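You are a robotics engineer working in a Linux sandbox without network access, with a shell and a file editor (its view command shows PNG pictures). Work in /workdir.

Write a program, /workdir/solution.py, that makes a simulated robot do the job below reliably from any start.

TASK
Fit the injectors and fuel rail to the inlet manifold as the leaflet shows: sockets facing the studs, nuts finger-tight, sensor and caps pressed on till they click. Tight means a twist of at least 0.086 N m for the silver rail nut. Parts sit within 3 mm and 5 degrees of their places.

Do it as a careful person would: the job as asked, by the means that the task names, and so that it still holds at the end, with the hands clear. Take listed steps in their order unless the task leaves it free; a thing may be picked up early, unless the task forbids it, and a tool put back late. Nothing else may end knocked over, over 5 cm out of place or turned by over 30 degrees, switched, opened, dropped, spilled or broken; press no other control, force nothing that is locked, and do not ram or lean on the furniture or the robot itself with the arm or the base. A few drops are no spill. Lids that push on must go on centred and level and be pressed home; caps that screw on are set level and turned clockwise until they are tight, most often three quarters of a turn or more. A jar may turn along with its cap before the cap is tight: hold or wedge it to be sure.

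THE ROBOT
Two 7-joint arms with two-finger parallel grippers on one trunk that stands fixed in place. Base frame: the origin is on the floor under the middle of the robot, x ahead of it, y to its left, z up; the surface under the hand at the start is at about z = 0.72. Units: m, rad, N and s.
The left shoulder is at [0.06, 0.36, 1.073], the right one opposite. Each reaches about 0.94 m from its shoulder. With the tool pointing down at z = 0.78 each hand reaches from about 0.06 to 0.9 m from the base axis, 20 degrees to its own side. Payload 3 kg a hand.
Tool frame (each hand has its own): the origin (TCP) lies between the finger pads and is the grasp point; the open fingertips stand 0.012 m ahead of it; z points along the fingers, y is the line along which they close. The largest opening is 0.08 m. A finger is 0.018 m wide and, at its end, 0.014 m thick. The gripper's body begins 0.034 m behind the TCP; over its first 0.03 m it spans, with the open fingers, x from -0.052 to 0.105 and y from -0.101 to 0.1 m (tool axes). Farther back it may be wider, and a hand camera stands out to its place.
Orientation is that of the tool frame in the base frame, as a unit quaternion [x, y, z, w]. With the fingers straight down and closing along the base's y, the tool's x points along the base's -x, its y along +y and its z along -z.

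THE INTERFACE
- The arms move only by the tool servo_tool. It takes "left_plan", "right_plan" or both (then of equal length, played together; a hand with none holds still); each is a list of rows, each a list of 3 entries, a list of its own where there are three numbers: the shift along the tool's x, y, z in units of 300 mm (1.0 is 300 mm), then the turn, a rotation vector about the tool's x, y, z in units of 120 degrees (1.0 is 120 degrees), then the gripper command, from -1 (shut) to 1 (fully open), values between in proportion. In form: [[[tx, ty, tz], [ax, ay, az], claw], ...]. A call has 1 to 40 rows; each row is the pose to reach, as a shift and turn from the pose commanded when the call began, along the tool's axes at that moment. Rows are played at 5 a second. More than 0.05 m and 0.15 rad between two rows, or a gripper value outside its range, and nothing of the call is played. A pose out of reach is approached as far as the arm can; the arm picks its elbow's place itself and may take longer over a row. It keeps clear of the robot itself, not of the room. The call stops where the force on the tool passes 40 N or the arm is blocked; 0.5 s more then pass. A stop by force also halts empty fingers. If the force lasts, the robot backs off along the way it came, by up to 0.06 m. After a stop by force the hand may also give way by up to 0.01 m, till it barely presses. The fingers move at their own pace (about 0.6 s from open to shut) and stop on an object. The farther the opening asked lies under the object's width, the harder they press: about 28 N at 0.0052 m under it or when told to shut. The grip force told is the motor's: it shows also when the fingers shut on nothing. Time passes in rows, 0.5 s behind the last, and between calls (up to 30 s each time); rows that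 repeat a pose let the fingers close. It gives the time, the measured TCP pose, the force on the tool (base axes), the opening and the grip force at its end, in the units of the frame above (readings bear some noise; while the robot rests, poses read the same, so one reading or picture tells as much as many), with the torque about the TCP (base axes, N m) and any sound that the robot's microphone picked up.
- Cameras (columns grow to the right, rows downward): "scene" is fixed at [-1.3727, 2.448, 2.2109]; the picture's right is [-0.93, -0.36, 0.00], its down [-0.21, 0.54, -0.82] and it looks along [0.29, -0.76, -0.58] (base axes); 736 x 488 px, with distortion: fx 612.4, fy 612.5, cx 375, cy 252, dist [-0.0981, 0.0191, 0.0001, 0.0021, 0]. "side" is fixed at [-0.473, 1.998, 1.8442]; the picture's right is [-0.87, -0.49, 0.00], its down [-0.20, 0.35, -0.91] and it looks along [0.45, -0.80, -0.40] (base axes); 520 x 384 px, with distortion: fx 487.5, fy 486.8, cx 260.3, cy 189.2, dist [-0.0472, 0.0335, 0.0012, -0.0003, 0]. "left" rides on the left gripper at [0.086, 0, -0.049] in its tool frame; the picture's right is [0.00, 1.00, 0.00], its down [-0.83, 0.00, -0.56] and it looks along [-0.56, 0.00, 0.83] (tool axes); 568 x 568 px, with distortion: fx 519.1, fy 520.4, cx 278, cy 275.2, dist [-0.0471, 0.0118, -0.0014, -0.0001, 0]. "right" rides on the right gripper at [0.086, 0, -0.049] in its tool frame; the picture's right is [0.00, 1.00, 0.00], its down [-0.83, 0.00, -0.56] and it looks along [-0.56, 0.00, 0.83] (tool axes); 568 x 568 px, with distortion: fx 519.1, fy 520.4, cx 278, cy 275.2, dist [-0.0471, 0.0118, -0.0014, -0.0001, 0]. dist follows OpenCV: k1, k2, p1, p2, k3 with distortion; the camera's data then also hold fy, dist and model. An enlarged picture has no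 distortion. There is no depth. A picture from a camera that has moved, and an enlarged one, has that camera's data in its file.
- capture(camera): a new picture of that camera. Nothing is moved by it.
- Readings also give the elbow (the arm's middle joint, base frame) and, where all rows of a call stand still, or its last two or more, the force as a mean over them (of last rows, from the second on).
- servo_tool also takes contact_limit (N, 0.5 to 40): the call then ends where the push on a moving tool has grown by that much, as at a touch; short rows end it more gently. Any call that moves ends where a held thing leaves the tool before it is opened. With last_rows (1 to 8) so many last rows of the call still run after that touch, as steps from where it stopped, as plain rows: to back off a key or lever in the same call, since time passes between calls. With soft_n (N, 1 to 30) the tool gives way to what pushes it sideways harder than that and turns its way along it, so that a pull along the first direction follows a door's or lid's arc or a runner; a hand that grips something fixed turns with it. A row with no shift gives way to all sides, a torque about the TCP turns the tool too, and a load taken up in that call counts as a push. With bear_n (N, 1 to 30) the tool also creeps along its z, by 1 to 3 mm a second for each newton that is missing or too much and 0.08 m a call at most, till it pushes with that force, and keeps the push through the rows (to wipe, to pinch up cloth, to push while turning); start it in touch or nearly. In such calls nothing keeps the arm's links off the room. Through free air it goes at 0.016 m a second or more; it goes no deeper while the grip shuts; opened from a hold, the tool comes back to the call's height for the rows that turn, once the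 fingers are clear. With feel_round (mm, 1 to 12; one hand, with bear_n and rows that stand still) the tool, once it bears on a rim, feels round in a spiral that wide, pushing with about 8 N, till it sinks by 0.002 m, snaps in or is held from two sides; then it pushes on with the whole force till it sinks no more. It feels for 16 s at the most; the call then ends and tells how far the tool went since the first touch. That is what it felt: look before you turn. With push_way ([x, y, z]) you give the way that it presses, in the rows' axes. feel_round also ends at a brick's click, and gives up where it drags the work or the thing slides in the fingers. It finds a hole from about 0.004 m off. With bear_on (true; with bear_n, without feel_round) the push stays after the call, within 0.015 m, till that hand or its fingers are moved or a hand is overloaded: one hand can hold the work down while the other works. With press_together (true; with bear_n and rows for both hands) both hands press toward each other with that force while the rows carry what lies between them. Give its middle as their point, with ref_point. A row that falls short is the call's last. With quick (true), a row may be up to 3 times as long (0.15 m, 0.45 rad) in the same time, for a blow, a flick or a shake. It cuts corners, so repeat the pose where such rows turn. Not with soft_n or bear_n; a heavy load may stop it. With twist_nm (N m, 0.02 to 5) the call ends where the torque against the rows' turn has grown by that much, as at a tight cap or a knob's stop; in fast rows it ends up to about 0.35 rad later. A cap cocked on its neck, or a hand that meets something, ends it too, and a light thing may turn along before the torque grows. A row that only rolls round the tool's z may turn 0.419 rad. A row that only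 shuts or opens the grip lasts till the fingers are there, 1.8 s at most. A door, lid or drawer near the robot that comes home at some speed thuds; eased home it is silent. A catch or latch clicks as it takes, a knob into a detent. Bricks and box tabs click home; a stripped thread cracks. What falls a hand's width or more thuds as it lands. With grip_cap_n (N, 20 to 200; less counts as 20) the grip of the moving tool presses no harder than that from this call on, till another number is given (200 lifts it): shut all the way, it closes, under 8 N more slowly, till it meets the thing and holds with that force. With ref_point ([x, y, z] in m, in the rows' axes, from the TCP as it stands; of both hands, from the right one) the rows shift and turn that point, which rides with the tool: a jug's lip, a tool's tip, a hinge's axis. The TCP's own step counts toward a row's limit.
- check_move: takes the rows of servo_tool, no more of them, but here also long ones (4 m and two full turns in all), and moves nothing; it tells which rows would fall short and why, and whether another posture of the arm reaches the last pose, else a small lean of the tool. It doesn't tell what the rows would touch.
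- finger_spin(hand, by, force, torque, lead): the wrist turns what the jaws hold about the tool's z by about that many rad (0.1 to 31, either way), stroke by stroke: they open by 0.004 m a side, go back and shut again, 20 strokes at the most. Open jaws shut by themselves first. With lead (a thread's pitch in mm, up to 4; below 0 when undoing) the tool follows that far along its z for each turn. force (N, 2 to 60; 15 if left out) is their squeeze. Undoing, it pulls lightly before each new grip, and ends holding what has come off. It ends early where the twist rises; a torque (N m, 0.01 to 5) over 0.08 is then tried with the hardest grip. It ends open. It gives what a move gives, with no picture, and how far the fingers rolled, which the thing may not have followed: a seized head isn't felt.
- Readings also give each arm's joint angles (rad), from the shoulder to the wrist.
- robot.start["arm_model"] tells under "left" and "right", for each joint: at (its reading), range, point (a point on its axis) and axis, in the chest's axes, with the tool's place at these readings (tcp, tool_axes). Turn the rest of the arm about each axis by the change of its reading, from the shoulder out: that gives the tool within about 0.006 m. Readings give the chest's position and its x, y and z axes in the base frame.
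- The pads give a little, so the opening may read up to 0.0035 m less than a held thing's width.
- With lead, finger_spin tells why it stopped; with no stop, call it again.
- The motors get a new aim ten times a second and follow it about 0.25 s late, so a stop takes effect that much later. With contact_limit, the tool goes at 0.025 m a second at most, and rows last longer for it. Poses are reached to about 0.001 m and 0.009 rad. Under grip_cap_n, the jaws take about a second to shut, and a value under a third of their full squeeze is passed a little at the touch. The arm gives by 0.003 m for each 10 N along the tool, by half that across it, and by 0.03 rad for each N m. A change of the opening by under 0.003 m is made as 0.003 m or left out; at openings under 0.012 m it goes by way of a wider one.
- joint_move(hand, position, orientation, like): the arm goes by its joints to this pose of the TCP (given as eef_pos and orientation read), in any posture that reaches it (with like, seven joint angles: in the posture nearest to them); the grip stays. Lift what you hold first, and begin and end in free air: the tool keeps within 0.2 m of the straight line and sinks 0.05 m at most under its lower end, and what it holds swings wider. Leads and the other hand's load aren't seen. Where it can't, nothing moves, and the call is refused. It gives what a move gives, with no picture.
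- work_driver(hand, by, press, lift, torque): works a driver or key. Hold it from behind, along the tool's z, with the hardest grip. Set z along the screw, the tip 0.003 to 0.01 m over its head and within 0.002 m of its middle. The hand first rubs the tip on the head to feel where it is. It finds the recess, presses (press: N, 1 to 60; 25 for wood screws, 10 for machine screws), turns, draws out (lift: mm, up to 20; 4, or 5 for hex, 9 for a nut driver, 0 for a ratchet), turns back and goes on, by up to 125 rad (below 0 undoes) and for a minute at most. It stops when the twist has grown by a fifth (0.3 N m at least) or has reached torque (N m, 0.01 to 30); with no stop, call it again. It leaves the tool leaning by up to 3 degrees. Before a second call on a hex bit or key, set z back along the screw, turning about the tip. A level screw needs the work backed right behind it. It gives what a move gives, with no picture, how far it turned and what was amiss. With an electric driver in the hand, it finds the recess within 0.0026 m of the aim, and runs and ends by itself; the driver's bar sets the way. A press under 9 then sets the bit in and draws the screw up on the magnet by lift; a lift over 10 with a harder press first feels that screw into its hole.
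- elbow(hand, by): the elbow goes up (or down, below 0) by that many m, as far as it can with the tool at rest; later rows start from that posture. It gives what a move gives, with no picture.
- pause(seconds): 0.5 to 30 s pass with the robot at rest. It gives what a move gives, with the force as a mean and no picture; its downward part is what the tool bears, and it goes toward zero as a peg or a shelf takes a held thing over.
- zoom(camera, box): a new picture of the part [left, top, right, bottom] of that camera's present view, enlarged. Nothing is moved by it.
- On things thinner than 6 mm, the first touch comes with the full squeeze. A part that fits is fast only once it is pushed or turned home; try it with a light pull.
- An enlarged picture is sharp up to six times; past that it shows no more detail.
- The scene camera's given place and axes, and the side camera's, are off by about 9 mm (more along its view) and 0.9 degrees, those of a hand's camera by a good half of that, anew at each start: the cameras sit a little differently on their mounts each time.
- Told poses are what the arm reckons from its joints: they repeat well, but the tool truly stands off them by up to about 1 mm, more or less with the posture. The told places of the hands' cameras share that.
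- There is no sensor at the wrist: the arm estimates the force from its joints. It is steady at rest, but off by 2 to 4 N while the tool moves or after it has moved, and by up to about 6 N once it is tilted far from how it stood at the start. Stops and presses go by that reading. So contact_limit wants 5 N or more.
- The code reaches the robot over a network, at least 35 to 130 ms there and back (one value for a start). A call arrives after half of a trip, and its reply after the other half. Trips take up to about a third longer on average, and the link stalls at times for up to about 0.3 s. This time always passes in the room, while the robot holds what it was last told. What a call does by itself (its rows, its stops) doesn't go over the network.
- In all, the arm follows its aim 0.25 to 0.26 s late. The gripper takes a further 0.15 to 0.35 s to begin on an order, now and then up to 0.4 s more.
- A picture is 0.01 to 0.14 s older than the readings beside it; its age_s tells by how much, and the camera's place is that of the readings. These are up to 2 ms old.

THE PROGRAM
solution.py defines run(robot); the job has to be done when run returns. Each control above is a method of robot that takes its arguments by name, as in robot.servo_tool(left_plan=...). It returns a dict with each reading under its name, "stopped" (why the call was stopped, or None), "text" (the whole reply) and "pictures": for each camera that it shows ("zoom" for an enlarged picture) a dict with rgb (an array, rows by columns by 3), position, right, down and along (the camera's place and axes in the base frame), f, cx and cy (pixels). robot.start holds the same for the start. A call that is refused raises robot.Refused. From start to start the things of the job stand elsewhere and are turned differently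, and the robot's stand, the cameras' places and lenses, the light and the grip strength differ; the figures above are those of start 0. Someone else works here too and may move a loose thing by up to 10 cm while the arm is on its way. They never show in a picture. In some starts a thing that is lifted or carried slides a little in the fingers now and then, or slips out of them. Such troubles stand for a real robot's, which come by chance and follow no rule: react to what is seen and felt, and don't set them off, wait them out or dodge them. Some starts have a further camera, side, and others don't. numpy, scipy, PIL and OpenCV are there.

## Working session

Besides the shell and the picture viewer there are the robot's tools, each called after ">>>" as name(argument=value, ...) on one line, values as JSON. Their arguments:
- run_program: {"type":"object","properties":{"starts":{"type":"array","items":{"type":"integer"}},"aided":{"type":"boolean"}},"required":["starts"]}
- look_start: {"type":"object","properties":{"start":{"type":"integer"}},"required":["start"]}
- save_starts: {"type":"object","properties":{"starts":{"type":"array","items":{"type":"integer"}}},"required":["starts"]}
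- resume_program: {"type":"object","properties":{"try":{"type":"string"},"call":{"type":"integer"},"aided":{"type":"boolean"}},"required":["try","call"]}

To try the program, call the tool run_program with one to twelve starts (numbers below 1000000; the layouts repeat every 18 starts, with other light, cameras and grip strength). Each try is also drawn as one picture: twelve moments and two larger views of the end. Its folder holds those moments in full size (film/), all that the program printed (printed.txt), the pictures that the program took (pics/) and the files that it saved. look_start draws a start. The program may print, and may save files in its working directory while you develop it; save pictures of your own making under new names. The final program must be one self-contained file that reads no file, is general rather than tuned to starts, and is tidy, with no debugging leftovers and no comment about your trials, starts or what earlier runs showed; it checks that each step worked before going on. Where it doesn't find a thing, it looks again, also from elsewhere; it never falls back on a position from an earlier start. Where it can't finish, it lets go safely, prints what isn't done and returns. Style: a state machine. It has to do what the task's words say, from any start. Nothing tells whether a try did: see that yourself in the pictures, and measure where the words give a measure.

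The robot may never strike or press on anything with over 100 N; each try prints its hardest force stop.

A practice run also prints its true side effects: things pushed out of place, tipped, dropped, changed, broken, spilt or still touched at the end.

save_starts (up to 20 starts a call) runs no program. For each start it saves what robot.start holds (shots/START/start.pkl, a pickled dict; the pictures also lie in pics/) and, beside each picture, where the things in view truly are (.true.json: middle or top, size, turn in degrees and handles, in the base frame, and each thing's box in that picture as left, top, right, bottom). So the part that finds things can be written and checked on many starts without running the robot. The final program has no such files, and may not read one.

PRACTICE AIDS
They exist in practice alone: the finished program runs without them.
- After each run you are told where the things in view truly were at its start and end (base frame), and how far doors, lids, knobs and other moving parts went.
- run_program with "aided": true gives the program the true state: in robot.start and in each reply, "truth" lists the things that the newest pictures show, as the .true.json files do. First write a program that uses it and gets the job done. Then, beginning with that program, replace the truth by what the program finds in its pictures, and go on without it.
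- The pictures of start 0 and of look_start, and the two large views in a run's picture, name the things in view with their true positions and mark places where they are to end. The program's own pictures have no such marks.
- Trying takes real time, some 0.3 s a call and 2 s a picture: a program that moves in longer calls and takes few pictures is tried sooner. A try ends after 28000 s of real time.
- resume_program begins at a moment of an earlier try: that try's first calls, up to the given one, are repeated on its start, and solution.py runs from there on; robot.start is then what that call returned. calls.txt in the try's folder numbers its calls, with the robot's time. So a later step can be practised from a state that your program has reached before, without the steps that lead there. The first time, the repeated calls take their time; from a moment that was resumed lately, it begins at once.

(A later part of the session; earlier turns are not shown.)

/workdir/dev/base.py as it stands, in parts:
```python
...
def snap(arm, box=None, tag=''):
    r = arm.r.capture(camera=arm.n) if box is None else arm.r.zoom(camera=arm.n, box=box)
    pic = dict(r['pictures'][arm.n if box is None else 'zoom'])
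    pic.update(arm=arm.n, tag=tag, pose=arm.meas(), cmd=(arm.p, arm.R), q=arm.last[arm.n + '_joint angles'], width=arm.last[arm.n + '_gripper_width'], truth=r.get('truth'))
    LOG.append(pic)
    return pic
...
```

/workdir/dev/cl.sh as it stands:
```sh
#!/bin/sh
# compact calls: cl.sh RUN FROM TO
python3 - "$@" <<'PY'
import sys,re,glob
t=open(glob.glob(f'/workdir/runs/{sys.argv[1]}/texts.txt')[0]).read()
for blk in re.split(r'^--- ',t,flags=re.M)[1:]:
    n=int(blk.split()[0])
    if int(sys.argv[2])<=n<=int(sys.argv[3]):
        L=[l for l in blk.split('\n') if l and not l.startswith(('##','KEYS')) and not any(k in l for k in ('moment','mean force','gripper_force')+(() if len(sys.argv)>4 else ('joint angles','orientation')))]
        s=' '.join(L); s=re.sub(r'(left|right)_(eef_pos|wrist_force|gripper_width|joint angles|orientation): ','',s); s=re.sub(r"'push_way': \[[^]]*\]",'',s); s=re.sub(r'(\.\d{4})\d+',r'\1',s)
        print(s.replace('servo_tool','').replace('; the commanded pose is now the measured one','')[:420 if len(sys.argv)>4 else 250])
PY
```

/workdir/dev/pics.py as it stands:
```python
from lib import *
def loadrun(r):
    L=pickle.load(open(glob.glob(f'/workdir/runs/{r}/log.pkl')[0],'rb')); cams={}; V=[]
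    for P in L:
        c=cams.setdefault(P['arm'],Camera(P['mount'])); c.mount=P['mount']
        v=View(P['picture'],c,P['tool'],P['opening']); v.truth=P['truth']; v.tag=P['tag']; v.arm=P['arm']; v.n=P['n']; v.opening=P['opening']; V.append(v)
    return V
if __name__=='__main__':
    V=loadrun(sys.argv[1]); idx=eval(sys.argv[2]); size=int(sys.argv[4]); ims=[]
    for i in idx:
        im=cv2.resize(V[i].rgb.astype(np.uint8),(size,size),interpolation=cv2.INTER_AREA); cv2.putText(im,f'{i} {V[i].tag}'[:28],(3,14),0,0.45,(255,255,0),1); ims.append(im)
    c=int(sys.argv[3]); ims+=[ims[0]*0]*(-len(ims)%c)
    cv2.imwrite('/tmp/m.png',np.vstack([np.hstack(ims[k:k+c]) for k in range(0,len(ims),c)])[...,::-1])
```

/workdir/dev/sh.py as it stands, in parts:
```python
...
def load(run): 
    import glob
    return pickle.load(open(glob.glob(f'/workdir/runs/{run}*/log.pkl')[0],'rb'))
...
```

>>> run_program(starts=[54,56,59,60,63,65,66,71], aided=true)

```text
start 54: the program ran to its end; ended at 1004 s after 392 calls; force stops 0; side effects: none; picture: runs/021_start54/film.png
truly, at the start (base frame, m): fuel injector middle [0.542, 0.215, 0.728], turned -161.0 degrees; injector seal middle [0.613, 0.562, 0.726], turned 165.0 degrees; fuel injector middle [0.663, 0.281, 0.728], turned 92.0 degrees; fuel injector middle [0.475, 0.226, 0.728], turned 131.0 degrees; rail spacer middle [0.522, -0.167, 0.735], turned 5.0 degrees; rail spacer middle [0.481, -0.231, 0.735], turned -103.0 degrees; fuel rail middle [0.627, -0.32, 0.74], turned -6.0 degrees; silver rail nut middle [0.601, -0.237, 0.725], turned -116.0 degrees; silver rail nut middle [0.809, -0.075, 0.725], turned 62.0 degrees; air sensor middle [0.768, 0.495, 0.731], turned 157.0 degrees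; yellow vacuum cap middle [0.651, -0.141, 0.728], turned -18.0 degrees; red valve cap middle [0.782, 0.241, 0.728], turned -90.0 degrees; leaflet middle [0.935, 0.247, 0.853], turned -86.0 degrees
truly, at the end (base frame, m): fuel injector middle [0.621, 0.052, 0.804], turned -90.0 degrees; injector seal middle [0.628, 0.13, 0.782], turned 165.0 degrees; fuel injector middle [0.621, 0.13, 0.804], turned -90.0 degrees; fuel injector middle [0.621, 0.208, 0.804], turned -90.0 degrees; rail spacer middle [0.588, 0.091, 0.843], turned 5.0 degrees; rail spacer middle [0.588, 0.169, 0.843], turned -103.0 degrees; fuel rail middle [0.608, 0.141, 0.854], turned -90.0 degrees; air sensor middle [0.696, 0.19, 0.802], turned -90.0 degrees; red valve cap middle [0.628, 0.042, 0.871], turned -101.0 degrees
The job is done.

start 56: the program ran to its end; ended at 995 s after 398 calls; force stops 0; side effects: none; picture: runs/021_start56/film.png
truly, at the start (base frame, m): injector seal middle [0.768, 0.545, 0.726], turned -72.0 degrees; fuel injector middle [0.78, 0.466, 0.728], turned 173.0 degrees; injector seal middle [0.86, 0.291, 0.726], turned 86.0 degrees; fuel injector middle [0.554, 0.274, 0.728], turned -58.0 degrees; injector seal middle [0.822, 0.4, 0.726], turned 149.0 degrees; fuel injector middle [0.545, 0.17, 0.728], turned -33.0 degrees; rail spacer middle [0.562, 0.067, 0.735], turned 128.0 degrees; rail spacer middle [0.568, -0.012, 0.735], turned -4.0 degrees; fuel rail middle [0.779, -0.155, 0.74], turned -106.0 degrees; silver rail nut middle [0.751, -0.434, 0.725], turned -61.0 degrees; silver rail nut middle [0.512, -0.021, 0.725], turned 42.0 degrees; air sensor middle [0.614, 0.426, 0.731], turned 134.0 degrees; yellow vacuum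 cap middle [0.668, -0.285, 0.728], turned -54.0 degrees; red valve cap middle [0.657, 0.399, 0.728], turned 61.0 degrees
truly, at the end (base frame, m): injector seal middle [0.678, 0.08, 0.782], turned -51.0 degrees; fuel injector middle [0.671, 0.002, 0.804], turned -90.0 degrees; injector seal middle [0.678, 0.158, 0.782], turned -8.0 degrees; fuel injector middle [0.672, 0.158, 0.804], turned -90.0 degrees; injector seal middle [0.678, 0.002, 0.782], turned 130.0 degrees; fuel injector middle [0.671, 0.08, 0.804], turned -90.0 degrees; rail spacer middle [0.638, 0.119, 0.843], turned 137.0 degrees; rail spacer middle [0.638, 0.041, 0.843], turned -3.0 degrees; fuel rail middle [0.658, 0.091, 0.854], turned -90.0 degrees; silver rail nut middle [0.638, 0.119, 0.868], turned -60.0 degrees; silver rail nut middle [0.638, 0.041, 0.868], turned 16.0 degrees; air sensor middle [0.746, 0.14, 0.802], turned -90.0 degrees; yellow vacuum cap middle [0.753, 0.02, 0.801], turned 97.0 degrees; red valve cap middle [0.678, -0.008, 0.871], turned 47.0 degrees
Trouble in pick: the grip on the seal is wrong
The job is done.

start 59: the program ran to its end; ended at 972 s after 377 calls; force stops 1, the hardest at 40 N; side effects: none; picture: runs/021_start59/film.png
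truly, at the start (base frame, m): injector seal middle [0.828, 0.177, 0.726], turned 98.0 degrees; fuel injector middle [0.513, 0.403, 0.728], turned -137.0 degrees; fuel injector middle [0.898, 0.329, 0.728], turned 29.0 degrees; fuel injector middle [0.52, 0.064, 0.728], turned 13.0 degrees; rail spacer middle [0.763, -0.186, 0.735], turned -48.0 degrees; rail spacer middle [0.755, -0.247, 0.735], turned 109.0 degrees; fuel rail middle [0.692, -0.303, 0.74], turned -89.0 degrees; silver rail nut middle [0.828, -0.356, 0.725], turned -174.0 degrees; silver rail nut middle [0.598, -0.203, 0.725], turned -32.0 degrees; air sensor middle [0.627, 0.35, 0.731], turned 63.0 degrees; yellow vacuum cap middle [0.497, -0.267, 0.728], turned -165.0 degrees; red valve cap middle [0.655, 0.187, 0.728], turned -107.0 degrees; leaflet middle [0.958, 0.011, 0.853], turned -89.0 degrees
truly, at the end (base frame, m): injector seal middle [0.678, -0.02, 0.782], turned 101.0 degrees; fuel injector middle [0.672, 0.059, 0.804], turned -90.0 degrees; fuel injector middle [0.671, -0.098, 0.804], turned -90.0 degrees; fuel injector middle [0.671, -0.02, 0.804], turned -90.0 degrees; fuel rail middle [0.658, -0.008, 0.854], turned -90.0 degrees; air sensor middle [0.746, 0.04, 0.802], turned -90.0 degrees; red valve cap middle [0.678, -0.107, 0.871], turned -112.0 degrees
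The job is done.

start 60: the program ran to its end; ended at 1108 s after 457 calls; force stops 0; side effects: none; picture: runs/021_start60/film.png
truly, at the start (base frame, m): injector seal middle [0.612, 0.368, 0.726], turned -71.0 degrees; fuel injector middle [0.673, 0.473, 0.748], turned 165.0 degrees; injector seal middle [0.576, 0.291, 0.726], turned 41.0 degrees; fuel injector middle [0.406, 0.455, 0.728], turned -56.0 degrees; injector seal middle [0.572, 0.247, 0.726], turned -16.0 degrees; fuel injector middle [0.601, 0.607, 0.728], turned -74.0 degrees; rail spacer middle [0.444, 0.072, 0.735], turned -63.0 degrees; rail spacer middle [0.415, -0.226, 0.735], turned 146.0 degrees; fuel rail middle [0.646, -0.202, 0.74], turned -88.0 degrees; silver rail nut middle [0.562, -0.31, 0.725], turned 125.0 degrees; air sensor middle [0.586, 0.504, 0.731], turned -173.0 degrees; yellow vacuum cap middle [0.731, -0.111, 0.728], turned 169.0 degrees
truly, at the end (base frame, m): injector seal middle [0.628, 0.002, 0.782], turned -105.0 degrees; fuel injector middle [0.621, 0.002, 0.804], turned -90.0 degrees; injector seal middle [0.628, 0.08, 0.782], turned 76.0 degrees; fuel injector middle [0.621, 0.158, 0.804], turned -90.0 degrees; injector seal middle [0.628, 0.159, 0.782], turned 43.0 degrees; fuel injector middle [0.621, 0.08, 0.804], turned -90.0 degrees; rail spacer middle [0.587, 0.12, 0.843], turned 133.0 degrees; fuel rail middle [0.609, 0.092, 0.854], turned -90.0 degrees; air sensor middle [0.696, 0.14, 0.802], turned -90.0 degrees
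Trouble in carry: stopped in row 12 (left hand): the held thing left the tool; the commanded pose is now the measured one
Trouble in approach: there is no free way
Trouble in approach: there is no free way
Trouble in approach: there is no free way
Trouble in approach: there is no free way
Trouble in approach: there is no free way
Trouble in carry: stopped in row 6 (right hand): the held thing left the tool; the commanded pose is now the measured one
The job is done.

start 63: the program ran to its end; ended at 1014 s after 377 calls; force stops 0; side effects: none; picture: runs/021_start63/film.png
truly, at the start (base frame, m): injector seal middle [0.573, 0.269, 0.726], turned 64.0 degrees; fuel injector middle [0.753, 0.318, 0.728], turned 7.0 degrees; injector seal middle [0.461, 0.008, 0.726], turned -94.0 degrees; fuel injector middle [0.66, 0.103, 0.728], turned -53.0 degrees; injector seal middle [0.474, 0.369, 0.726], turned -27.0 degrees; fuel injector middle [0.515, 0.169, 0.728], turned -149.0 degrees; rail spacer middle [0.502, -0.097, 0.735], turned -167.0 degrees; rail spacer middle [0.687, -0.246, 0.735], turned 142.0 degrees; fuel rail middle [0.678, -0.553, 0.74], turned -11.0 degrees; silver rail nut middle [0.597, -0.408, 0.725], turned -89.0 degrees; air sensor middle [0.792, 0.146, 0.731], turned -19.0 degrees; yellow vacuum cap middle [0.543, -0.279, 0.728], turned 106.0 degrees; red valve cap middle [0.57, 0.198, 0.728], turned 113.0 degrees
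truly, at the end (base frame, m): injector seal middle [0.628, -0.07, 0.782], turned 61.0 degrees; fuel injector middle [0.621, -0.07, 0.804], turned -90.0 degrees; fuel injector middle [0.621, -0.148, 0.804], turned -89.0 degrees; injector seal middle [0.628, 0.008, 0.782], turned -148.0 degrees; fuel injector middle [0.622, 0.008, 0.804], turned -90.0 degrees; rail spacer middle [0.588, -0.109, 0.843], turned -167.0 degrees; rail spacer middle [0.588, -0.03, 0.843], turned 168.0 degrees; fuel rail middle [0.609, -0.058, 0.854], turned -90.0 degrees; air sensor middle [0.696, -0.01, 0.802], turned -90.0 degrees; red valve cap middle [0.628, -0.157, 0.871], turned 103.0 degrees
The job is done.

start 65: the program ran to its end; ended at 1024 s after 410 calls; force stops 1, the hardest at 40 N; side effects: none; picture: runs/021_start65/film.png
truly, at the start (base frame, m): injector seal middle [0.538, 0.447, 0.726], turned -53.0 degrees; fuel injector middle [0.607, 0.172, 0.756], turned 32.0 degrees; injector seal middle [0.429, 0.603, 0.726], turned 34.0 degrees; fuel injector middle [0.71, 0.437, 0.728], turned -112.0 degrees; injector seal middle [0.526, 0.562, 0.726], turned -87.0 degrees; fuel injector middle [0.462, 0.318, 0.728], turned -111.0 degrees; rail spacer middle [0.473, 0.026, 0.735], turned -147.0 degrees; rail spacer middle [0.638, -0.201, 0.735], turned 86.0 degrees; fuel rail middle [0.485, -0.306, 0.74], turned -20.0 degrees; silver rail nut middle [0.485, 0.159, 0.725], turned -25.0 degrees; silver rail nut middle [0.647, -0.067, 0.725], turned 0.0 degrees; air sensor middle [0.495, 0.39, 0.731], turned -71.0 degrees; yellow vacuum cap middle [0.683, -0.173, 0.728], turned -12.0 degrees; red valve cap middle [0.694, 0.302, 0.728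], turned -32.0 degrees
truly, at the end (base frame, m): injector seal middle [0.578, 0.052, 0.782], turned -132.0 degrees; fuel injector middle [0.571, 0.052, 0.804], turned -90.0 degrees; fuel injector middle [0.571, 0.208, 0.804], turned -90.0 degrees; injector seal middle [0.577, 0.131, 0.782], turned -61.0 degrees; fuel injector middle [0.571, 0.13, 0.804], turned -90.0 degrees; rail spacer middle [0.538, 0.092, 0.843], turned -159.0 degrees; rail spacer middle [0.538, 0.17, 0.843], turned 105.0 degrees; fuel rail middle [0.558, 0.142, 0.854], turned -90.0 degrees; silver rail nut middle [0.538, 0.169, 0.868], turned -45.0 degrees; silver rail nut middle [0.538, 0.091, 0.868], turned -15.0 degrees; air sensor middle [0.646, 0.19, 0.802], turned -89.0 degrees; yellow vacuum cap middle [0.653, 0.07, 0.801], turned -30.0 degrees; red valve cap middle [0.578, 0.043, 0.871], turned -41.0 degrees
Trouble in survey: stopped in row 2 (right hand): the force on the tool passed its limit at 40 N (the readings are from after the stop); the commanded pose is now the measured one
The job is done.

start 66: the program ran to its end; ended at 1035 s after 405 calls; force stops 0; side effects: none; picture: runs/021_start66/film.png
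truly, at the start (base frame, m): injector seal middle [0.716, 0.496, 0.726], turned 94.0 degrees; fuel injector middle [0.668, 0.288, 0.729], turned -60.0 degrees; injector seal middle [0.751, 0.186, 0.726], turned 48.0 degrees; fuel injector middle [0.806, 0.55, 0.728], turned 175.0 degrees; injector seal middle [0.492, 0.532, 0.726], turned 145.0 degrees; fuel injector middle [0.5, 0.202, 0.728], turned -22.0 degrees; rail spacer middle [0.501, -0.231, 0.735], turned 44.0 degrees; rail spacer middle [0.459, 0.094, 0.735], turned 63.0 degrees; fuel rail middle [0.73, -0.27, 0.74], turned 91.0 degrees; silver rail nut middle [0.718, -0.049, 0.725], turned -172.0 degrees; silver rail nut middle [0.645, -0.193, 0.725], turned 109.0 degrees; air sensor middle [0.564, 0.333, 0.731], turned 151.0 degrees; yellow vacuum cap middle [0.435, 0.035, 0.728], turned 146.0 degrees; red valve cap middle [0.563, 0.388, 0.728], turned 178.0 degrees
truly, at the end (base frame, m): injector seal middle [0.628, 0.13, 0.782], turned 105.0 degrees; fuel injector middle [0.621, 0.052, 0.804], turned -90.0 degrees; fuel injector middle [0.621, 0.208, 0.804], turned -89.0 degrees; injector seal middle [0.627, 0.208, 0.782], turned 149.0 degrees; fuel injector middle [0.621, 0.13, 0.804], turned -90.0 degrees; rail spacer middle [0.588, 0.169, 0.843], turned 36.0 degrees; rail spacer middle [0.587, 0.091, 0.843], turned 57.0 degrees; fuel rail middle [0.608, 0.141, 0.854], turned -90.0 degrees; silver rail nut middle [0.588, 0.169, 0.868], turned -126.0 degrees; silver rail nut middle [0.588, 0.091, 0.868], turned 89.0 degrees; air sensor middle [0.696, 0.19, 0.802], turned -90.0 degrees; yellow vacuum cap middle [0.703, 0.07, 0.801], turned 138.0 degrees; red valve cap middle [0.628, 0.042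, 0.871], turned 175.0 degrees
The job is done.

start 71: the program ran to its end; ended at 346 s after 166 calls; force stops 0; side effects: none; picture: runs/021_start71/film.png
truly, at the start (base frame, m): injector seal middle [0.745, 0.308, 0.726], turned -35.0 degrees; fuel injector middle [0.746, 0.411, 0.728], turned -33.0 degrees; injector seal middle [0.525, 0.375, 0.726], turned 175.0 degrees; fuel injector middle [0.574, 0.012, 0.734], turned 98.0 degrees; injector seal middle [0.323, 0.236, 0.726], turned -167.0 degrees; fuel injector middle [0.7, 0.118, 0.728], turned 65.0 degrees; rail spacer middle [0.726, -0.062, 0.735], turned 133.0 degrees; rail spacer middle [0.38, -0.038, 0.735], turned -115.0 degrees; fuel rail middle [0.616, -0.315, 0.74], turned -101.0 degrees; silver rail nut middle [0.756, -0.113, 0.725], turned 37.0 degrees; silver rail nut middle [0.441, -0.079, 0.725], turned -49.0 degrees; air sensor middle [0.477, 0.185, 0.731], turned -72.0 degrees; yellow vacuum cap middle [0.492, -0.234, 0.728], turned -126.0 degrees; red valve cap middle [0.714, 0.191, 0.728], turned -118.0 degrees
truly, at the end (base frame, m): injector seal middle [0.578, -0.098, 0.782], turned -117.0 degrees; fuel injector middle [0.572, -0.02, 0.804], turned -90.0 degrees; injector seal middle [0.578, -0.02, 0.782], turned 179.0 degrees; fuel injector middle [0.574, 0.012, 0.734], turned 98.0 degrees; injector seal middle [0.579, 0.058, 0.782], turned -152.0 degrees; fuel injector middle [0.571, -0.098, 0.804], turned -89.0 degrees; rail spacer middle [0.726, -0.062, 0.735], turned 133.0 degrees; rail spacer middle [0.38, -0.038, 0.735], turned -115.0 degrees; fuel rail middle [0.616, -0.315, 0.74], turned -101.0 degrees; silver rail nut middle [0.756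, -0.113, 0.725], turned 37.0 degrees; silver rail nut middle [0.441, -0.079, 0.725], turned -49.0 degrees; air sensor middle [0.477, 0.185, 0.731], turned -72.0 degrees; yellow vacuum cap middle [0.492, -0.234, 0.728], turned -126.0 degrees; red valve cap middle [0.714, 0.191, 0.728], turned -118.0 degrees
No grip reaches one injector
Not done: 1 x injector, 2 x spacer, 1 x fuel rail, 2 x rail nut, 1 x red cap, 1 x yellow cap, 1 x air sensor
```

```bash
cd /workdir; head -12 runs/021_start65/trace.txt | cut -c1-200; dev/cl.sh 021_start65 1 12 x | cut -c1-260; echo; grep -n -B6 -A4 "limit at" runs/021_start59/trace.txt | cut -c1-200
```

```text
[0] t0 c0 p0 survey
     3 servo_tool stopped in row 2 (right hand): the force on the tool passed its limit at 40 N (the readings are from after the 
    TROUBLE stopped in row 2 (right hand): the force on the tool passed its limit at 40 N (the readings are from after the stop); the commanded pose is now the measured one
[1] t3 c3 p1 recover
[2] t3 c3 p1 survey
[3] t22 c20 p9 calibrate
     missing {}
     cpu 18.0
[4] t54 c39 p17 choose
     l seal at [-39 317   7] -> SEAT c4.0 th0 pick0 tip7 w19+14
[5] t54 c39 p17 approach
     refit (array([1.1, 0.1, 0.1]), '0 deg', 'sharp 0.89')
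1 survey  {'left_plan': 9} t: 2.4 [0.4613, 0.1454, 1.1202] [-0.009, 0.978, -0.021, -0.208] [1.1, 19.4, 0.3] 0.08 [0.061, -0.087, 0.328, 2.0, 0.222, 1.6, 0.365]
2 survey zoom {'camera': 'left', 'box': [0, 0, 568, 568]} 0.97 times; it has an f, cx and cy of its own
3 survey  {'left_plan': 7} t: 3.4 [0.4809, 0.1427, 1.1201] [0.003, 0.979, -0.021, -0.2] [1.7, 1.0, -0.7] 0.08 [0.059, -0.035, 0.33, 1.943, 0.197, 1.593, 0.349] stops so far: 1, the hardest at 40 N stopped in row 2 (right hand): the force on the tool passed its
4 survey  {'left_plan': 2} t: 4.4 [0.4618, 0.143, 1.1204] [-0.011, 0.977, -0.008, -0.211] [5.2, 7.7, 1.3] 0.08 [0.066, -0.072, 0.335, 1.981, 0.202, 1.618, 0.389] stops so far: 1, the hardest at 40 N
5 survey zoom {'camera': 'left', 'box': [0, 0, 568, 568]} 0.97 times; it has an f, cx and cy of its own
6 survey  {'left_plan': 7} t: 6.4 [0.668, 0.1327, 1.1207] [0.008, 0.989, 0.011, -0.149] [0.3, 1.2, -1.6] 0.08 [0.134, 0.555, 0.298, 1.138, -0.061, 1.754, 0.393] stops so far: 1, the hardest at 40 N
7 survey zoom {'camera': 'left', 'box': [0, 0, 568, 568]} 0.97 times; it has an f, cx and cy of its own
8 survey  {'left_plan': 10} t: 9.2 [0.671, 0.47, 1.1205] [0.001, 0.989, 0.001, -0.145] [0.2, -0.6, -1.3] 0.08 [-0.244, 0.417, 0.11, 1.33, -0.087, 1.686, -0.138] stops so far: 1, the hardest at 40 N
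9 survey zoom {'camera': 'left', 'box': [0, 0, 568, 568]} 0.97 times; it has an f, cx and cy of its own
10 survey  {'left_plan': 7} t: 11.4 [0.4603, 0.4702, 1.1202] [0.0, 0.978, -0.001, -0.208] [0.3, 1.4, 1.2] 0.08 [-0.293, -0.173, 0.065, 2.093, -0.08, 1.63, -0.218] stops so far: 1, the hardest at 40 N
11 survey zoom {'camera': 'left', 'box': [0, 0, 568, 568]} 0.97 times; it has an f, cx and cy of its own
12 survey  {'left_plan': 5} t: 13.0 [0.4197, 0.5, 1.1001] [0.002, 1.0, -0.002, -0.002] [0.6, 1.5, -0.7] 0.08 [-0.36, -0.52, -0.01, 2.51, -0.003, 1.155, -0.372] stops so far: 1, the hardest at 40 N

295-     slide [0.1 0.  1.1] [-0.  -1.6 -0. ] drift [-0.  -0.5  0.2] open 21.1
296-[140] t941 c353 p84 insert
297-     355 servo_tool stopped in row 7 (left hand): the force on the tool changed by as much as was asked; the commanded pose now li 
298-     358 servo_tool  ['heard: snap']
299-     left -0.1
300-[141] t950 c358 p84 release
301:     360 servo_tool stopped in row 2 (left hand): the force on the tool passed its limit at 40 N (the readings are from after the  
302-[142] t954 c361 p84 check
303-     near_seat 1 air sensor (array([-0.8,  0.2, -0.8]), array([-0. ,  0.3,  0.2]))
304-[143] t954 c362 p85 choose
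305-[144] t954 c362 p85 review
```

```bash
cd /workdir && grep -n -B3 -A3 "TROUBLE" runs/021_start60/trace.txt | cut -c1-170 | head -90
```

```text
40-[18] t116 c68 p23 pick
41-[19] t124 c73 p23 carry
42-     74 servo_tool stopped in row 12 (left hand): the held thing left the tool; the commanded pose is now the measured one ['heard: thud']
43:    TROUBLE stopped in row 12 (left hand): the held thing left the tool; the commanded pose is now the measured one
44-[20] t128 c74 p23 recover
45-[21] t131 c76 p24 search
46-     missing {}
--
108-[51] t249 c147 p43 choose
109-     l injector at [-229  363    9] -> holder(35, 270) c8.9 th80 pick11 tip55 w30+14
110-[52] t249 c147 p43 approach
111:    TROUBLE there is no free way
112-[53] t259 c149 p43 recover
113-[54] t259 c150 p44 choose
114-     l injector at [-38 517   9] -> holder(35, 325) c6.5 th80 pick11 tip55 w30+14
--
140-[67] t318 c181 p49 choose
141-     l injector at [-229  363    9] -> holder(35, 270) c8.9 th80 pick11 tip55 w30+14
142-[68] t318 c181 p49 approach
143:    TROUBLE there is no free way
144-[69] t328 c183 p49 recover
145-[70] t328 c184 p50 choose
146-     l injector at [-229  363    9] -> SEAT c9.9 th80 pick11 tip37 w17+14
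147-[71] t328 c184 p50 approach
148:    TROUBLE there is no free way
149-[72] t342 c188 p50 recover
150-[73] t345 c190 p51 choose
151-     l injector at [-229  363    9] -> SEAT c11.1 th80 pick11 tip58 w30+14
152-[74] t345 c190 p51 approach
153:    TROUBLE there is no free way
154-[75] t353 c192 p51 recover
155-[76] t353 c193 p52 choose
156-     l injector at [-229  363    9] -> holder(35, 325) c11.9 th80 pick11 tip55 w30+14
157-[77] t353 c193 p52 approach
158:    TROUBLE there is no free way
159-[78] t362 c195 p52 recover
160-[79] t362 c196 p53 choose
161-     l injector at [-229  363    9] -> spot[0.56 0.39] c12.2 th105 pick15 tip34 w17+14
--
206-[100] t454 c246 p61 pick
207-[101] t462 c251 p61 carry
208-     252 servo_tool stopped in row 6 (right hand): the held thing left the tool; the commanded pose is now the measured one ['heard: thud']
209:    TROUBLE stopped in row 6 (right hand): the held thing left the tool; the commanded pose is now the measured one
210-[102] t465 c252 p61 recover
211-[103] t467 c254 p62 search
212-     missing {}
```

```bash
cd /workdir && cat > /tmp/t4.py <<'EOF'
from rs import *
for run in sorted(glob.glob('/workdir/runs/0[12][17890]_start*')):
    try: S=pickle.load(open(run+'/snap.pkl','rb'))[0]
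    except Exception as e: continue
    r=S['reading']
    if r['t']==0: print(run[-11:],np.round(r['left_eef_pos'],2),np.round(r['left_orientation'],2),np.round(r['right_eef_pos'],2),np.round(r['right_orientation'],2))
EOF
./py /tmp/t4.py | sort -k1.9 | awk '!s[$2 $3 $4]++' | head -40; dev/cl.sh 021_start59 353 362 x | cut -c1-280
```

```text
/018_start0 [0.6  0.29 1.13] [-0.  1.  0. -0.] [ 0.58 -0.33  1.13] [0. 1. 0. 0.]
/019_start1 [0.41 0.05 1.1 ] [0. 1. 0. 0.] [ 0.46 -0.39  1.1 ] [0. 1. 0. 0.]
/018_start2 [0.51 0.22 1.03] [-0.  1.  0.  0.] [ 0.6  -0.25  1.11] [-0.  1.  0.  0.]
/019_start3 [0.47 0.27 1.05] [0. 1. 0. 0.] [ 0.51 -0.16  1.08] [0. 1. 0. 0.]
/019_start4 [0.47 0.4  1.13] [0. 1. 0. 0.] [ 0.41 -0.04  1.06] [0. 1. 0. 0.]
/018_start5 [0.6  0.24 1.06] [0. 1. 0. 0.] [ 0.49 -0.29  1.06] [-0.  1.  0.  0.]
/018_start6 [0.4  0.34 1.07] [-0.  1.  0.  0.] [ 0.41 -0.05  1.11] [0. 1. 0. 0.]
/020_start7 [0.45 0.26 1.04] [0. 1. 0. 0.] [ 0.66 -0.15  1.06] [0. 1. 0. 0.]
/019_start8 [0.51 0.15 1.14] [0. 1. 0. 0.] [ 0.53 -0.31  1.09] [0. 1. 0. 0.]
/018_start9 [0.61 0.15 1.11] [-0.  1.  0.  0.] [ 0.48 -0.33  1.09] [-0.  1.  0.  0.]
019_start10 [0.55 0.24 1.11] [-0.  1.  0.  0.] [ 0.51 -0.17  1.1 ] [0. 1. 0. 0.]
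018_start11 [0.51 0.42 1.11] [-0.  1.  0.  0.] [ 0.48 -0.08  1.04] [0. 1. 0. 0.]
018_start12 [0.48 0.35 1.14] [0. 1. 0. 0.] [ 0.64 -0.08  1.12] [0. 1. 0. 0.]
019_start13 [0.45 0.3  1.04] [0. 1. 0. 0.] [ 0.64 -0.13  1.08] [0. 1. 0. 0.]
020_start14 [0.52 0.33 1.03] [0. 1. 0. 0.] [ 0.53 -0.14  1.05] [-0.  1.  0.  0.]
018_start15 [0.62 0.1  1.09] [-0.  1.  0.  0.] [ 0.47 -0.23  1.04] [0. 1. 0. 0.]
020_start16 [0.58 0.29 1.1 ] [0. 1. 0. 0.] [ 0.63 -0.17  1.11] [0. 1. 0. 0.]
017_start37 [0.6  0.13 1.11] [0. 1. 0. 0.] [ 0.45 -0.35  1.1 ] [-0.  1.  0.  0.]
017_start39 [0.62 0.23 1.06] [-0.  1.  0.  0.] [ 0.64 -0.25  1.05] [0. 1. 0. 0.]
017_start40 [0.4  0.34 1.03] [0. 1. 0. 0.] [ 0.41 -0.05  1.09] [0. 1. 0. 0.]
017_start43 [0.56 0.29 1.12] [-0.  1.  0. -0.] [ 0.59 -0.17  1.1 ] [0. 1. 0. 0.]
017_start46 [0.61 0.29 1.05] [0. 1. 0. 0.] [ 0.51 -0.22  1.04] [ 0.  1.  0. -0.]
017_start49 [0.48 0.38 1.1 ] [-0.  1.  0.  0.] [ 0.48 -0.06  1.04] [-0.  1.  0.  0.]
017_start50 [0.59 0.33 1.13] [0. 1. 0. 0.] [ 0.66 -0.17  1.04] [0. 1. 0. 0.]
017_start52 [0.53 0.25 1.12] [0. 1. 0. 0.] [ 0.6  -0.16  1.08] [-0.  1.  0.  0.]
021_start54 [0.63 0.29 1.13] [0. 1. 0. 0.] [ 0.52 -0.27  1.04] [-0.  1.  0.  0.]
021_start56 [0.59 0.3  1.04] [0. 1. 0. 0.] [ 0.55 -0.2   1.11] [0. 1. 0. 0.]
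021_start59 [0.67 0.17 1.04] [0. 1. 0. 0.] [ 0.5  -0.25  1.05] [-0.  1.  0.  0.]
021_start60 [0.48 0.42 1.13] [0. 1. 0. 0.] [ 0.61 -0.15  1.05] [-0.  1.  0.  0.]
021_start63 [0.54 0.17 1.08] [-0.  1.  0.  0.] [ 0.59 -0.3   1.11] [-0.  1.  0.  0.]
021_start65 [0.5  0.43 1.11] [0. 1. 0. 0.] [ 0.48 -0.05  1.12] [0. 1. 0. 0.]
021_start66 [0.47 0.36 1.03] [0. 1. 0. 0.] [ 0.56 -0.12  1.11] [0. 1. 0. 0.]
021_start71 [0.61 0.26 1.06] [-0.  1.  0.  0.] [ 0.56 -0.26  1.05] [0. 1. 0. 0.]
353 carry zoom {'camera': 'left', 'box': [53.7187, 110.0353, 511.6833, 568.0]} 1.21 times; it has an f, cx and cy of its own
354 insert  {'left_plan': 3, 'contact_limit': 8} t: 942.2 [0.7532, 0.0408, 0.8335] [1.0, 0.0, -0.015, 0.001] [-0.3, 0.0, 1.4] 0.0211 [0.346, 1.005, 0.133, 1.122, -0.115, 1.047, -2.665]
355 insert  {'left_plan': 7, 'contact_limit': 7} t: 944.3 [0.7532, 0.0403, 0.8186] [1.0, 0.0, -0.014, 0.0] [-0.7, 0.5, 2.4] 0.0211 [0.346, 1.031, 0.133, 1.114, -0.119, 1.028, -2.663] stopped in row 7 (left hand): the force on the tool changed by as much as was asked; the commande
356 insert  {'left_plan': 6, 'bear_n': 14, } t: 946.0 [0.7532, 0.0402, 0.8183] [1.0, 0.0, -0.013, 0.0] [-6.6, 3.4, 14.0] 0.0211 [0.346, 1.035, 0.133, 1.112, -0.12, 1.028, -2.662]
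357 insert  {'left_plan': 6, 'bear_n': 22, } t: 947.8 [0.7532, 0.0402, 0.8182] [1.0, 0.0, -0.013, 0.0] [-10.0, 5.0, 20.8] 0.0211 [0.346, 1.035, 0.134, 1.11, -0.12, 1.028, -2.662]
358 insert  {'left_plan': 6, 'bear_n': 30, } t: 949.6 [0.7528, 0.0404, 0.8171] [1.0, 0.0, -0.012, 0.0] [-16.4, 7.4, 29.9] 0.0211 [0.346, 1.035, 0.134, 1.115, -0.124, 1.023, -2.66] heard: snap
359 release  {'left_plan': 1} t: 951.9 [0.7528, 0.0404, 0.8171] [1.0, 0.0, -0.011, 0.0] [-1.3, 0.4, 0.4] 0.0291 [0.344, 1.03, 0.136, 1.124, -0.126, 1.018, -2.658]
360 release  {'left_plan': 2} t: 952.8 [0.7526, 0.0402, 0.8119] [1.0, 0.0, -0.012, 0.0] [0.9, -0.1, 2.7] 0.0291 [0.344, 1.038, 0.136, 1.122, -0.127, 1.011, -2.658] stops so far: 1, the hardest at 40 N stopped in row 2 (left hand): the force on the tool passed its limit at 40 N (t
361 release  {'left_plan': 3} t: 953.9 [0.7535, 0.0407, 0.8574] [1.0, 0.0, -0.011, 0.0] [-0.6, 0.2, -0.7] 0.0291 [0.337, 0.965, 0.147, 1.134, -0.126, 1.072, -2.658] stops so far: 1, the hardest at 40 N
362 check zoom {'camera': 'left', 'box': [123.1725, 201.7222, 443.0875, 521.6373]} 1.75 times; it has an f, cx and cy of its own
```

```bash
cd /workdir && awk '/^--- 358 /,/^--- 362 /' runs/021_start59/texts.txt | cut -c1-400; grep -c "limit at" runs/0{17,18,19,20,21}*/trace.txt | grep -v ":0"; grep -h -B1 "limit at" runs/0{17,18,19,20}*/trace.txt | cut -c1-120
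```

```text
--- 358 insert servo_tool {'left_plan': 6, 'bear_n': 30, 'push_way': [0.025995606742460518, -0.0, 0.9996620571123478]}
t: 949.6
left_eef_pos: [0.7528, 0.0404, 0.8171]
left_orientation: [1.0, 0.0, -0.012, 0.0]
left_wrist_force: [-16.4, 7.4, 29.9]
left_mean force: [-15.57, 7.01, 27.94]
left_moment: [0.13, -0.21, 0.08]
left_gripper_width: 0.0211
left_gripper_force: 44.1
left_joint angles: [0.346, 1.035, 0.134, 1.115, -0.124, 1.023, -2.66]
heard: snap
##      358 servo_tool  ['heard: snap']
##      left -0.1
## [141] t950 c358 p84 release
--- 359 release servo_tool {'left_plan': 1}
t: 951.9
left_eef_pos: [0.7528, 0.0404, 0.8171]
left_orientation: [1.0, 0.0, -0.011, 0.0]
left_wrist_force: [-1.3, 0.4, 0.4]
left_mean force: [-1.31, 0.24, 0.52]
left_moment: [0.0, -0.39, 0.06]
left_gripper_width: 0.0291
left_gripper_force: 0.0
left_joint angles: [0.344, 1.03, 0.136, 1.124, -0.126, 1.018, -2.658]
KEYS ['stopped in row 2 (left hand)', 'stops so far']
--- 360 release servo_tool {'left_plan': 2}
t: 952.8
left_eef_pos: [0.7526, 0.0402, 0.8119]
left_orientation: [1.0, 0.0, -0.012, 0.0]
left_wrist_force: [0.9, -0.1, 2.7]
left_moment: [0.07, 0.06, 0.19]
left_gripper_width: 0.0291
left_gripper_force: 0.1
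left_joint angles: [0.344, 1.038, 0.136, 1.122, -0.127, 1.011, -2.658]
stops so far: 1, the hardest at 40 N
stopped in row 2 (left hand): the force on the tool passed its limit at 40 N (the readings are from after the stop); the commanded pose is now the measured one
##      360 servo_tool stopped in row 2 (left hand): the force on the tool passed its limit at 40 N (the readings are from after the  
--- 361 release servo_tool {'left_plan': 3}
t: 953.9
left_eef_pos: [0.7535, 0.0407, 0.8574]
left_orientation: [1.0, 0.0, -0.011, 0.0]
left_wrist_force: [-0.6, 0.2, -0.7]
left_moment: [-0.07, -0.15, 0.08]
left_gripper_width: 0.0291
left_gripper_force: 0.1
left_joint angles: [0.337, 0.965, 0.147, 1.134, -0.126, 1.072, -2.658]
stops so far: 1, the hardest at 40 N
## [142] t954 c361 p84 check
--- 362 check zoom {'camera': 'left', 'box': [123.17251042043779, 201.7222794981368, 443.0875598704448, 521.6373289481438]}
runs/018_start2/trace.txt:1
runs/019_start3/trace.txt:1
runs/020_start1/trace.txt:1
runs/020_start3/trace.txt:1
runs/021_start59/trace.txt:1
runs/021_start65/trace.txt:2
[13] t104 c58 p21 insert
     60 servo_tool stopped in row 2 (left hand): the force on the tool passed its limit at 40 N (the readings are from a
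--
[44] t268 c122 p34 pick
     126 servo_tool stopped in row 1 (right hand): the force on the tool passed its limit at 40 N (the readings are from
--
[13] t102 c61 p21 release
     62 servo_tool stopped in row 1 (left hand): the force on the tool passed its limit at 40 N (the readings are from a
--
     73 servo_tool stopped in row 4 (left hand): the force on the tool changed by as much as was asked; the commanded po
     74 servo_tool stopped in row 2 (left hand): the force on the tool passed its limit at 40 N (the readings are from a
```

```bash
cd /workdir && dev/cl.sh 018_start2 58 62 x | cut -c1-200; echo; dev/cl.sh 019_start3 123 128 x | cut -c1-200; echo; dev/cl.sh 020_start1 59 64 x | cut -c1-200; echo; dev/cl.sh 020_start3 72 76 x | cut -c1-200; ls runs/021_start59; grep -n "^36[01]\|^359" runs/021_start59/calls.txt | cut -c1-500
```

```text
58 carry zoom {'camera': 'left', 'box': [42.9332, 94.1324, 516.8007, 568.0]} 1.17 times; it has an f, cx and cy of its own
59 insert  {'left_plan': 3, 'contact_limit': 8} t: 105.8 [0.678, 0.0808, 0.801] [-0.005, 1.0, 0.0, 0.0] [0.1, 0.0, -1.2] 0.015 [0.375, 0.761, 0.056, 1.672, -0.058, 0.712, 0.469]
60 insert  {'left_plan': 2, 'contact_limit': 7} t: 107.0 [0.6785, 0.0794, 0.7945] [-0.001, 1.0, 0.0, 0.0] [-0.3, 0.1, -0.9] 0.015 [0.375, 0.775, 0.056, 1.663, -0.061, 0.703, 0.464] stops so far: 1, th
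61 release  {'left_plan': 1} t: 108.0 [0.6785, 0.0794, 0.7944] [-0.001, 1.0, 0.0, 0.0] [0.5, 0.3, -1.5] 0.0262 [0.375, 0.775, 0.056, 1.665, -0.061, 0.703, 0.464] stops so far: 1, the hardest at 40 N
62 release  {'left_plan': 2} t: 108.9 [0.6785, 0.0792, 0.8099] [-0.001, 1.0, 0.0, 0.0] [3.3, -0.5, -2.5] 0.0262 [0.374, 0.745, 0.058, 1.672, -0.059, 0.726, 0.463] stops so far: 1, the hardest at 40 N

123 pick  {'right_plan': 1} t: 270.9 [0.4944, -0.1344, 0.7838] [-0.38, 0.914, -0.052, -0.131] [0.9, 0.3, -0.4] 0.0257 [1.229, 0.628, -0.698, 2.192, 0.473, 0.796, -0.604]
124 pick  {'right_plan': 7, 'contact_limit': 10} t: 272.8 [0.4893, -0.1406, 0.7517] [-0.381, 0.914, -0.055, -0.13] [1.8, 0.0, 2.7] 0.0257 [1.187, 0.688, -0.639, 2.196, 0.515, 0.731, -0.63]
125 pick  {'right_plan': 4, 'contact_limit': 8} t: 274.2 [0.4853, -0.1438, 0.7368] [-0.381, 0.914, -0.055, -0.13] [0.9, 2.0, -0.3] 0.0257 [1.168, 0.712, -0.609, 2.199, 0.536, 0.698, -0.644]
126 pick  {'right_plan': 1} t: 275.5 [0.4854, -0.1436, 0.7382] [-0.381, 0.914, -0.055, -0.131] [-0.1, 1.2, 4.2] 0.0096 [1.168, 0.709, -0.613, 2.199, 0.534, 0.702, -0.642] stops so far: 1, the hardest 
127 pick  {'right_plan': 9, 'contact_limit': 15} t: 277.9 [0.4856, -0.1435, 0.7768] [-0.381, 0.914, -0.055, -0.13] [1.7, -0.5, -1.9] 0.0096 [1.216, 0.613, -0.679, 2.236, 0.459, 0.754, -0.602] stops so
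128 carry  {'right_plan': 2} t: 279.1 [0.481, -0.1489, 0.7819] [-0.382, 0.913, -0.055, -0.13] [2.3, -0.3, -2.2] 0.0096 [1.227, 0.588, -0.691, 2.262, 0.447, 0.749, -0.6] stops so far: 1, the hardest at

59 carry zoom {'camera': 'left', 'box': [28.1264, 91.2311, 504.8952, 568.0]} 1.16 times; it has an f, cx and cy of its own
60 insert  {'left_plan': 3, 'contact_limit': 8} t: 100.8 [0.5786, -0.0979, 0.7996] [0.129, 0.992, 0.002, 0.001] [1.3, -1.1, 0.0] 0.0154 [0.705, 0.799, 0.021, 1.602, -0.03, 0.742, 0.483]
61 insert  {'left_plan': 3, 'contact_limit': 7} t: 102.0 [0.579, -0.0981, 0.7936] [0.129, 0.992, 0.003, 0.002] [-0.8, 1.1, 4.8] 0.0154 [0.707, 0.812, 0.019, 1.595, -0.031, 0.735, 0.485]
62 release  {'left_plan': 1} t: 103.1 [0.5789, -0.0982, 0.7923] [0.133, 0.991, 0.002, 0.001] [0.3, 2.5, -0.1] 0.0262 [0.705, 0.813, 0.021, 1.597, -0.033, 0.731, 0.478] stops so far: 1, the hardest at 
63 release  {'left_plan': 2} t: 104.1 [0.5787, -0.098, 0.8073] [0.133, 0.991, 0.002, 0.002] [-0.8, -1.2, -3.0] 0.0262 [0.705, 0.784, 0.023, 1.606, -0.033, 0.752, 0.478] stops so far: 1, the hardest at
64 release  {'left_plan': 3} t: 105.3 [0.5782, -0.0981, 0.8526] [0.133, 0.991, 0.002, 0.002] [2.4, 0.7, 0.0] 0.0262 [0.703, 0.702, 0.026, 1.621, -0.031, 0.82, 0.478] stops so far: 1, the hardest at 40

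72 insert  {'left_plan': 3, 'contact_limit': 8} t: 126.8 [0.579, 0.0013, 0.8013] [0.609, 0.793, -0.002, 0.002] [-1.9, -0.5, -0.5] 0.0154 [0.36, 0.663, 0.25, 1.887, -0.26, 0.621, -0.539]
73 insert  {'left_plan': 4, 'contact_limit': 7} t: 128.1 [0.579, 0.0016, 0.797] [0.609, 0.793, -0.001, 0.001] [-0.7, -0.7, 0.3] 0.0154 [0.361, 0.672, 0.248, 1.885, -0.262, 0.614, -0.539] stopped in ro
74 insert  {'left_plan': 2, 'contact_limit': 13} t: 129.4 [0.5784, 0.0012, 0.7939] [0.609, 0.793, 0.003, -0.002] [-1.8, -0.9, 0.9] 0.0151 [0.374, 0.677, 0.239, 1.878, -0.272, 0.62, -0.527] stops so fa
75 release  {'left_plan': 1} t: 130.6 [0.5783, 0.0012, 0.7939] [0.609, 0.793, 0.003, -0.002] [-1.3, -1.1, 0.2] 0.0262 [0.372, 0.677, 0.239, 1.878, -0.272, 0.62, -0.527] stops so far: 1, the hardest at
76 release  {'left_plan': 2} t: 131.6 [0.5783, 0.0011, 0.809] [0.609, 0.793, 0.003, -0.002] [-1.7, 0.1, -0.6] 0.0262 [0.365, 0.646, 0.248, 1.887, -0.264, 0.642, -0.534] stops so far: 1, the hardest at
calls.txt
film
film.png
log.pkl
pics
printed.txt
snap.pkl
solution.py
texts.txt
trace.txt
359:359 951.9 s servo_tool
360:360 952.8 s servo_tool
361:361 953.9 s servo_tool
```

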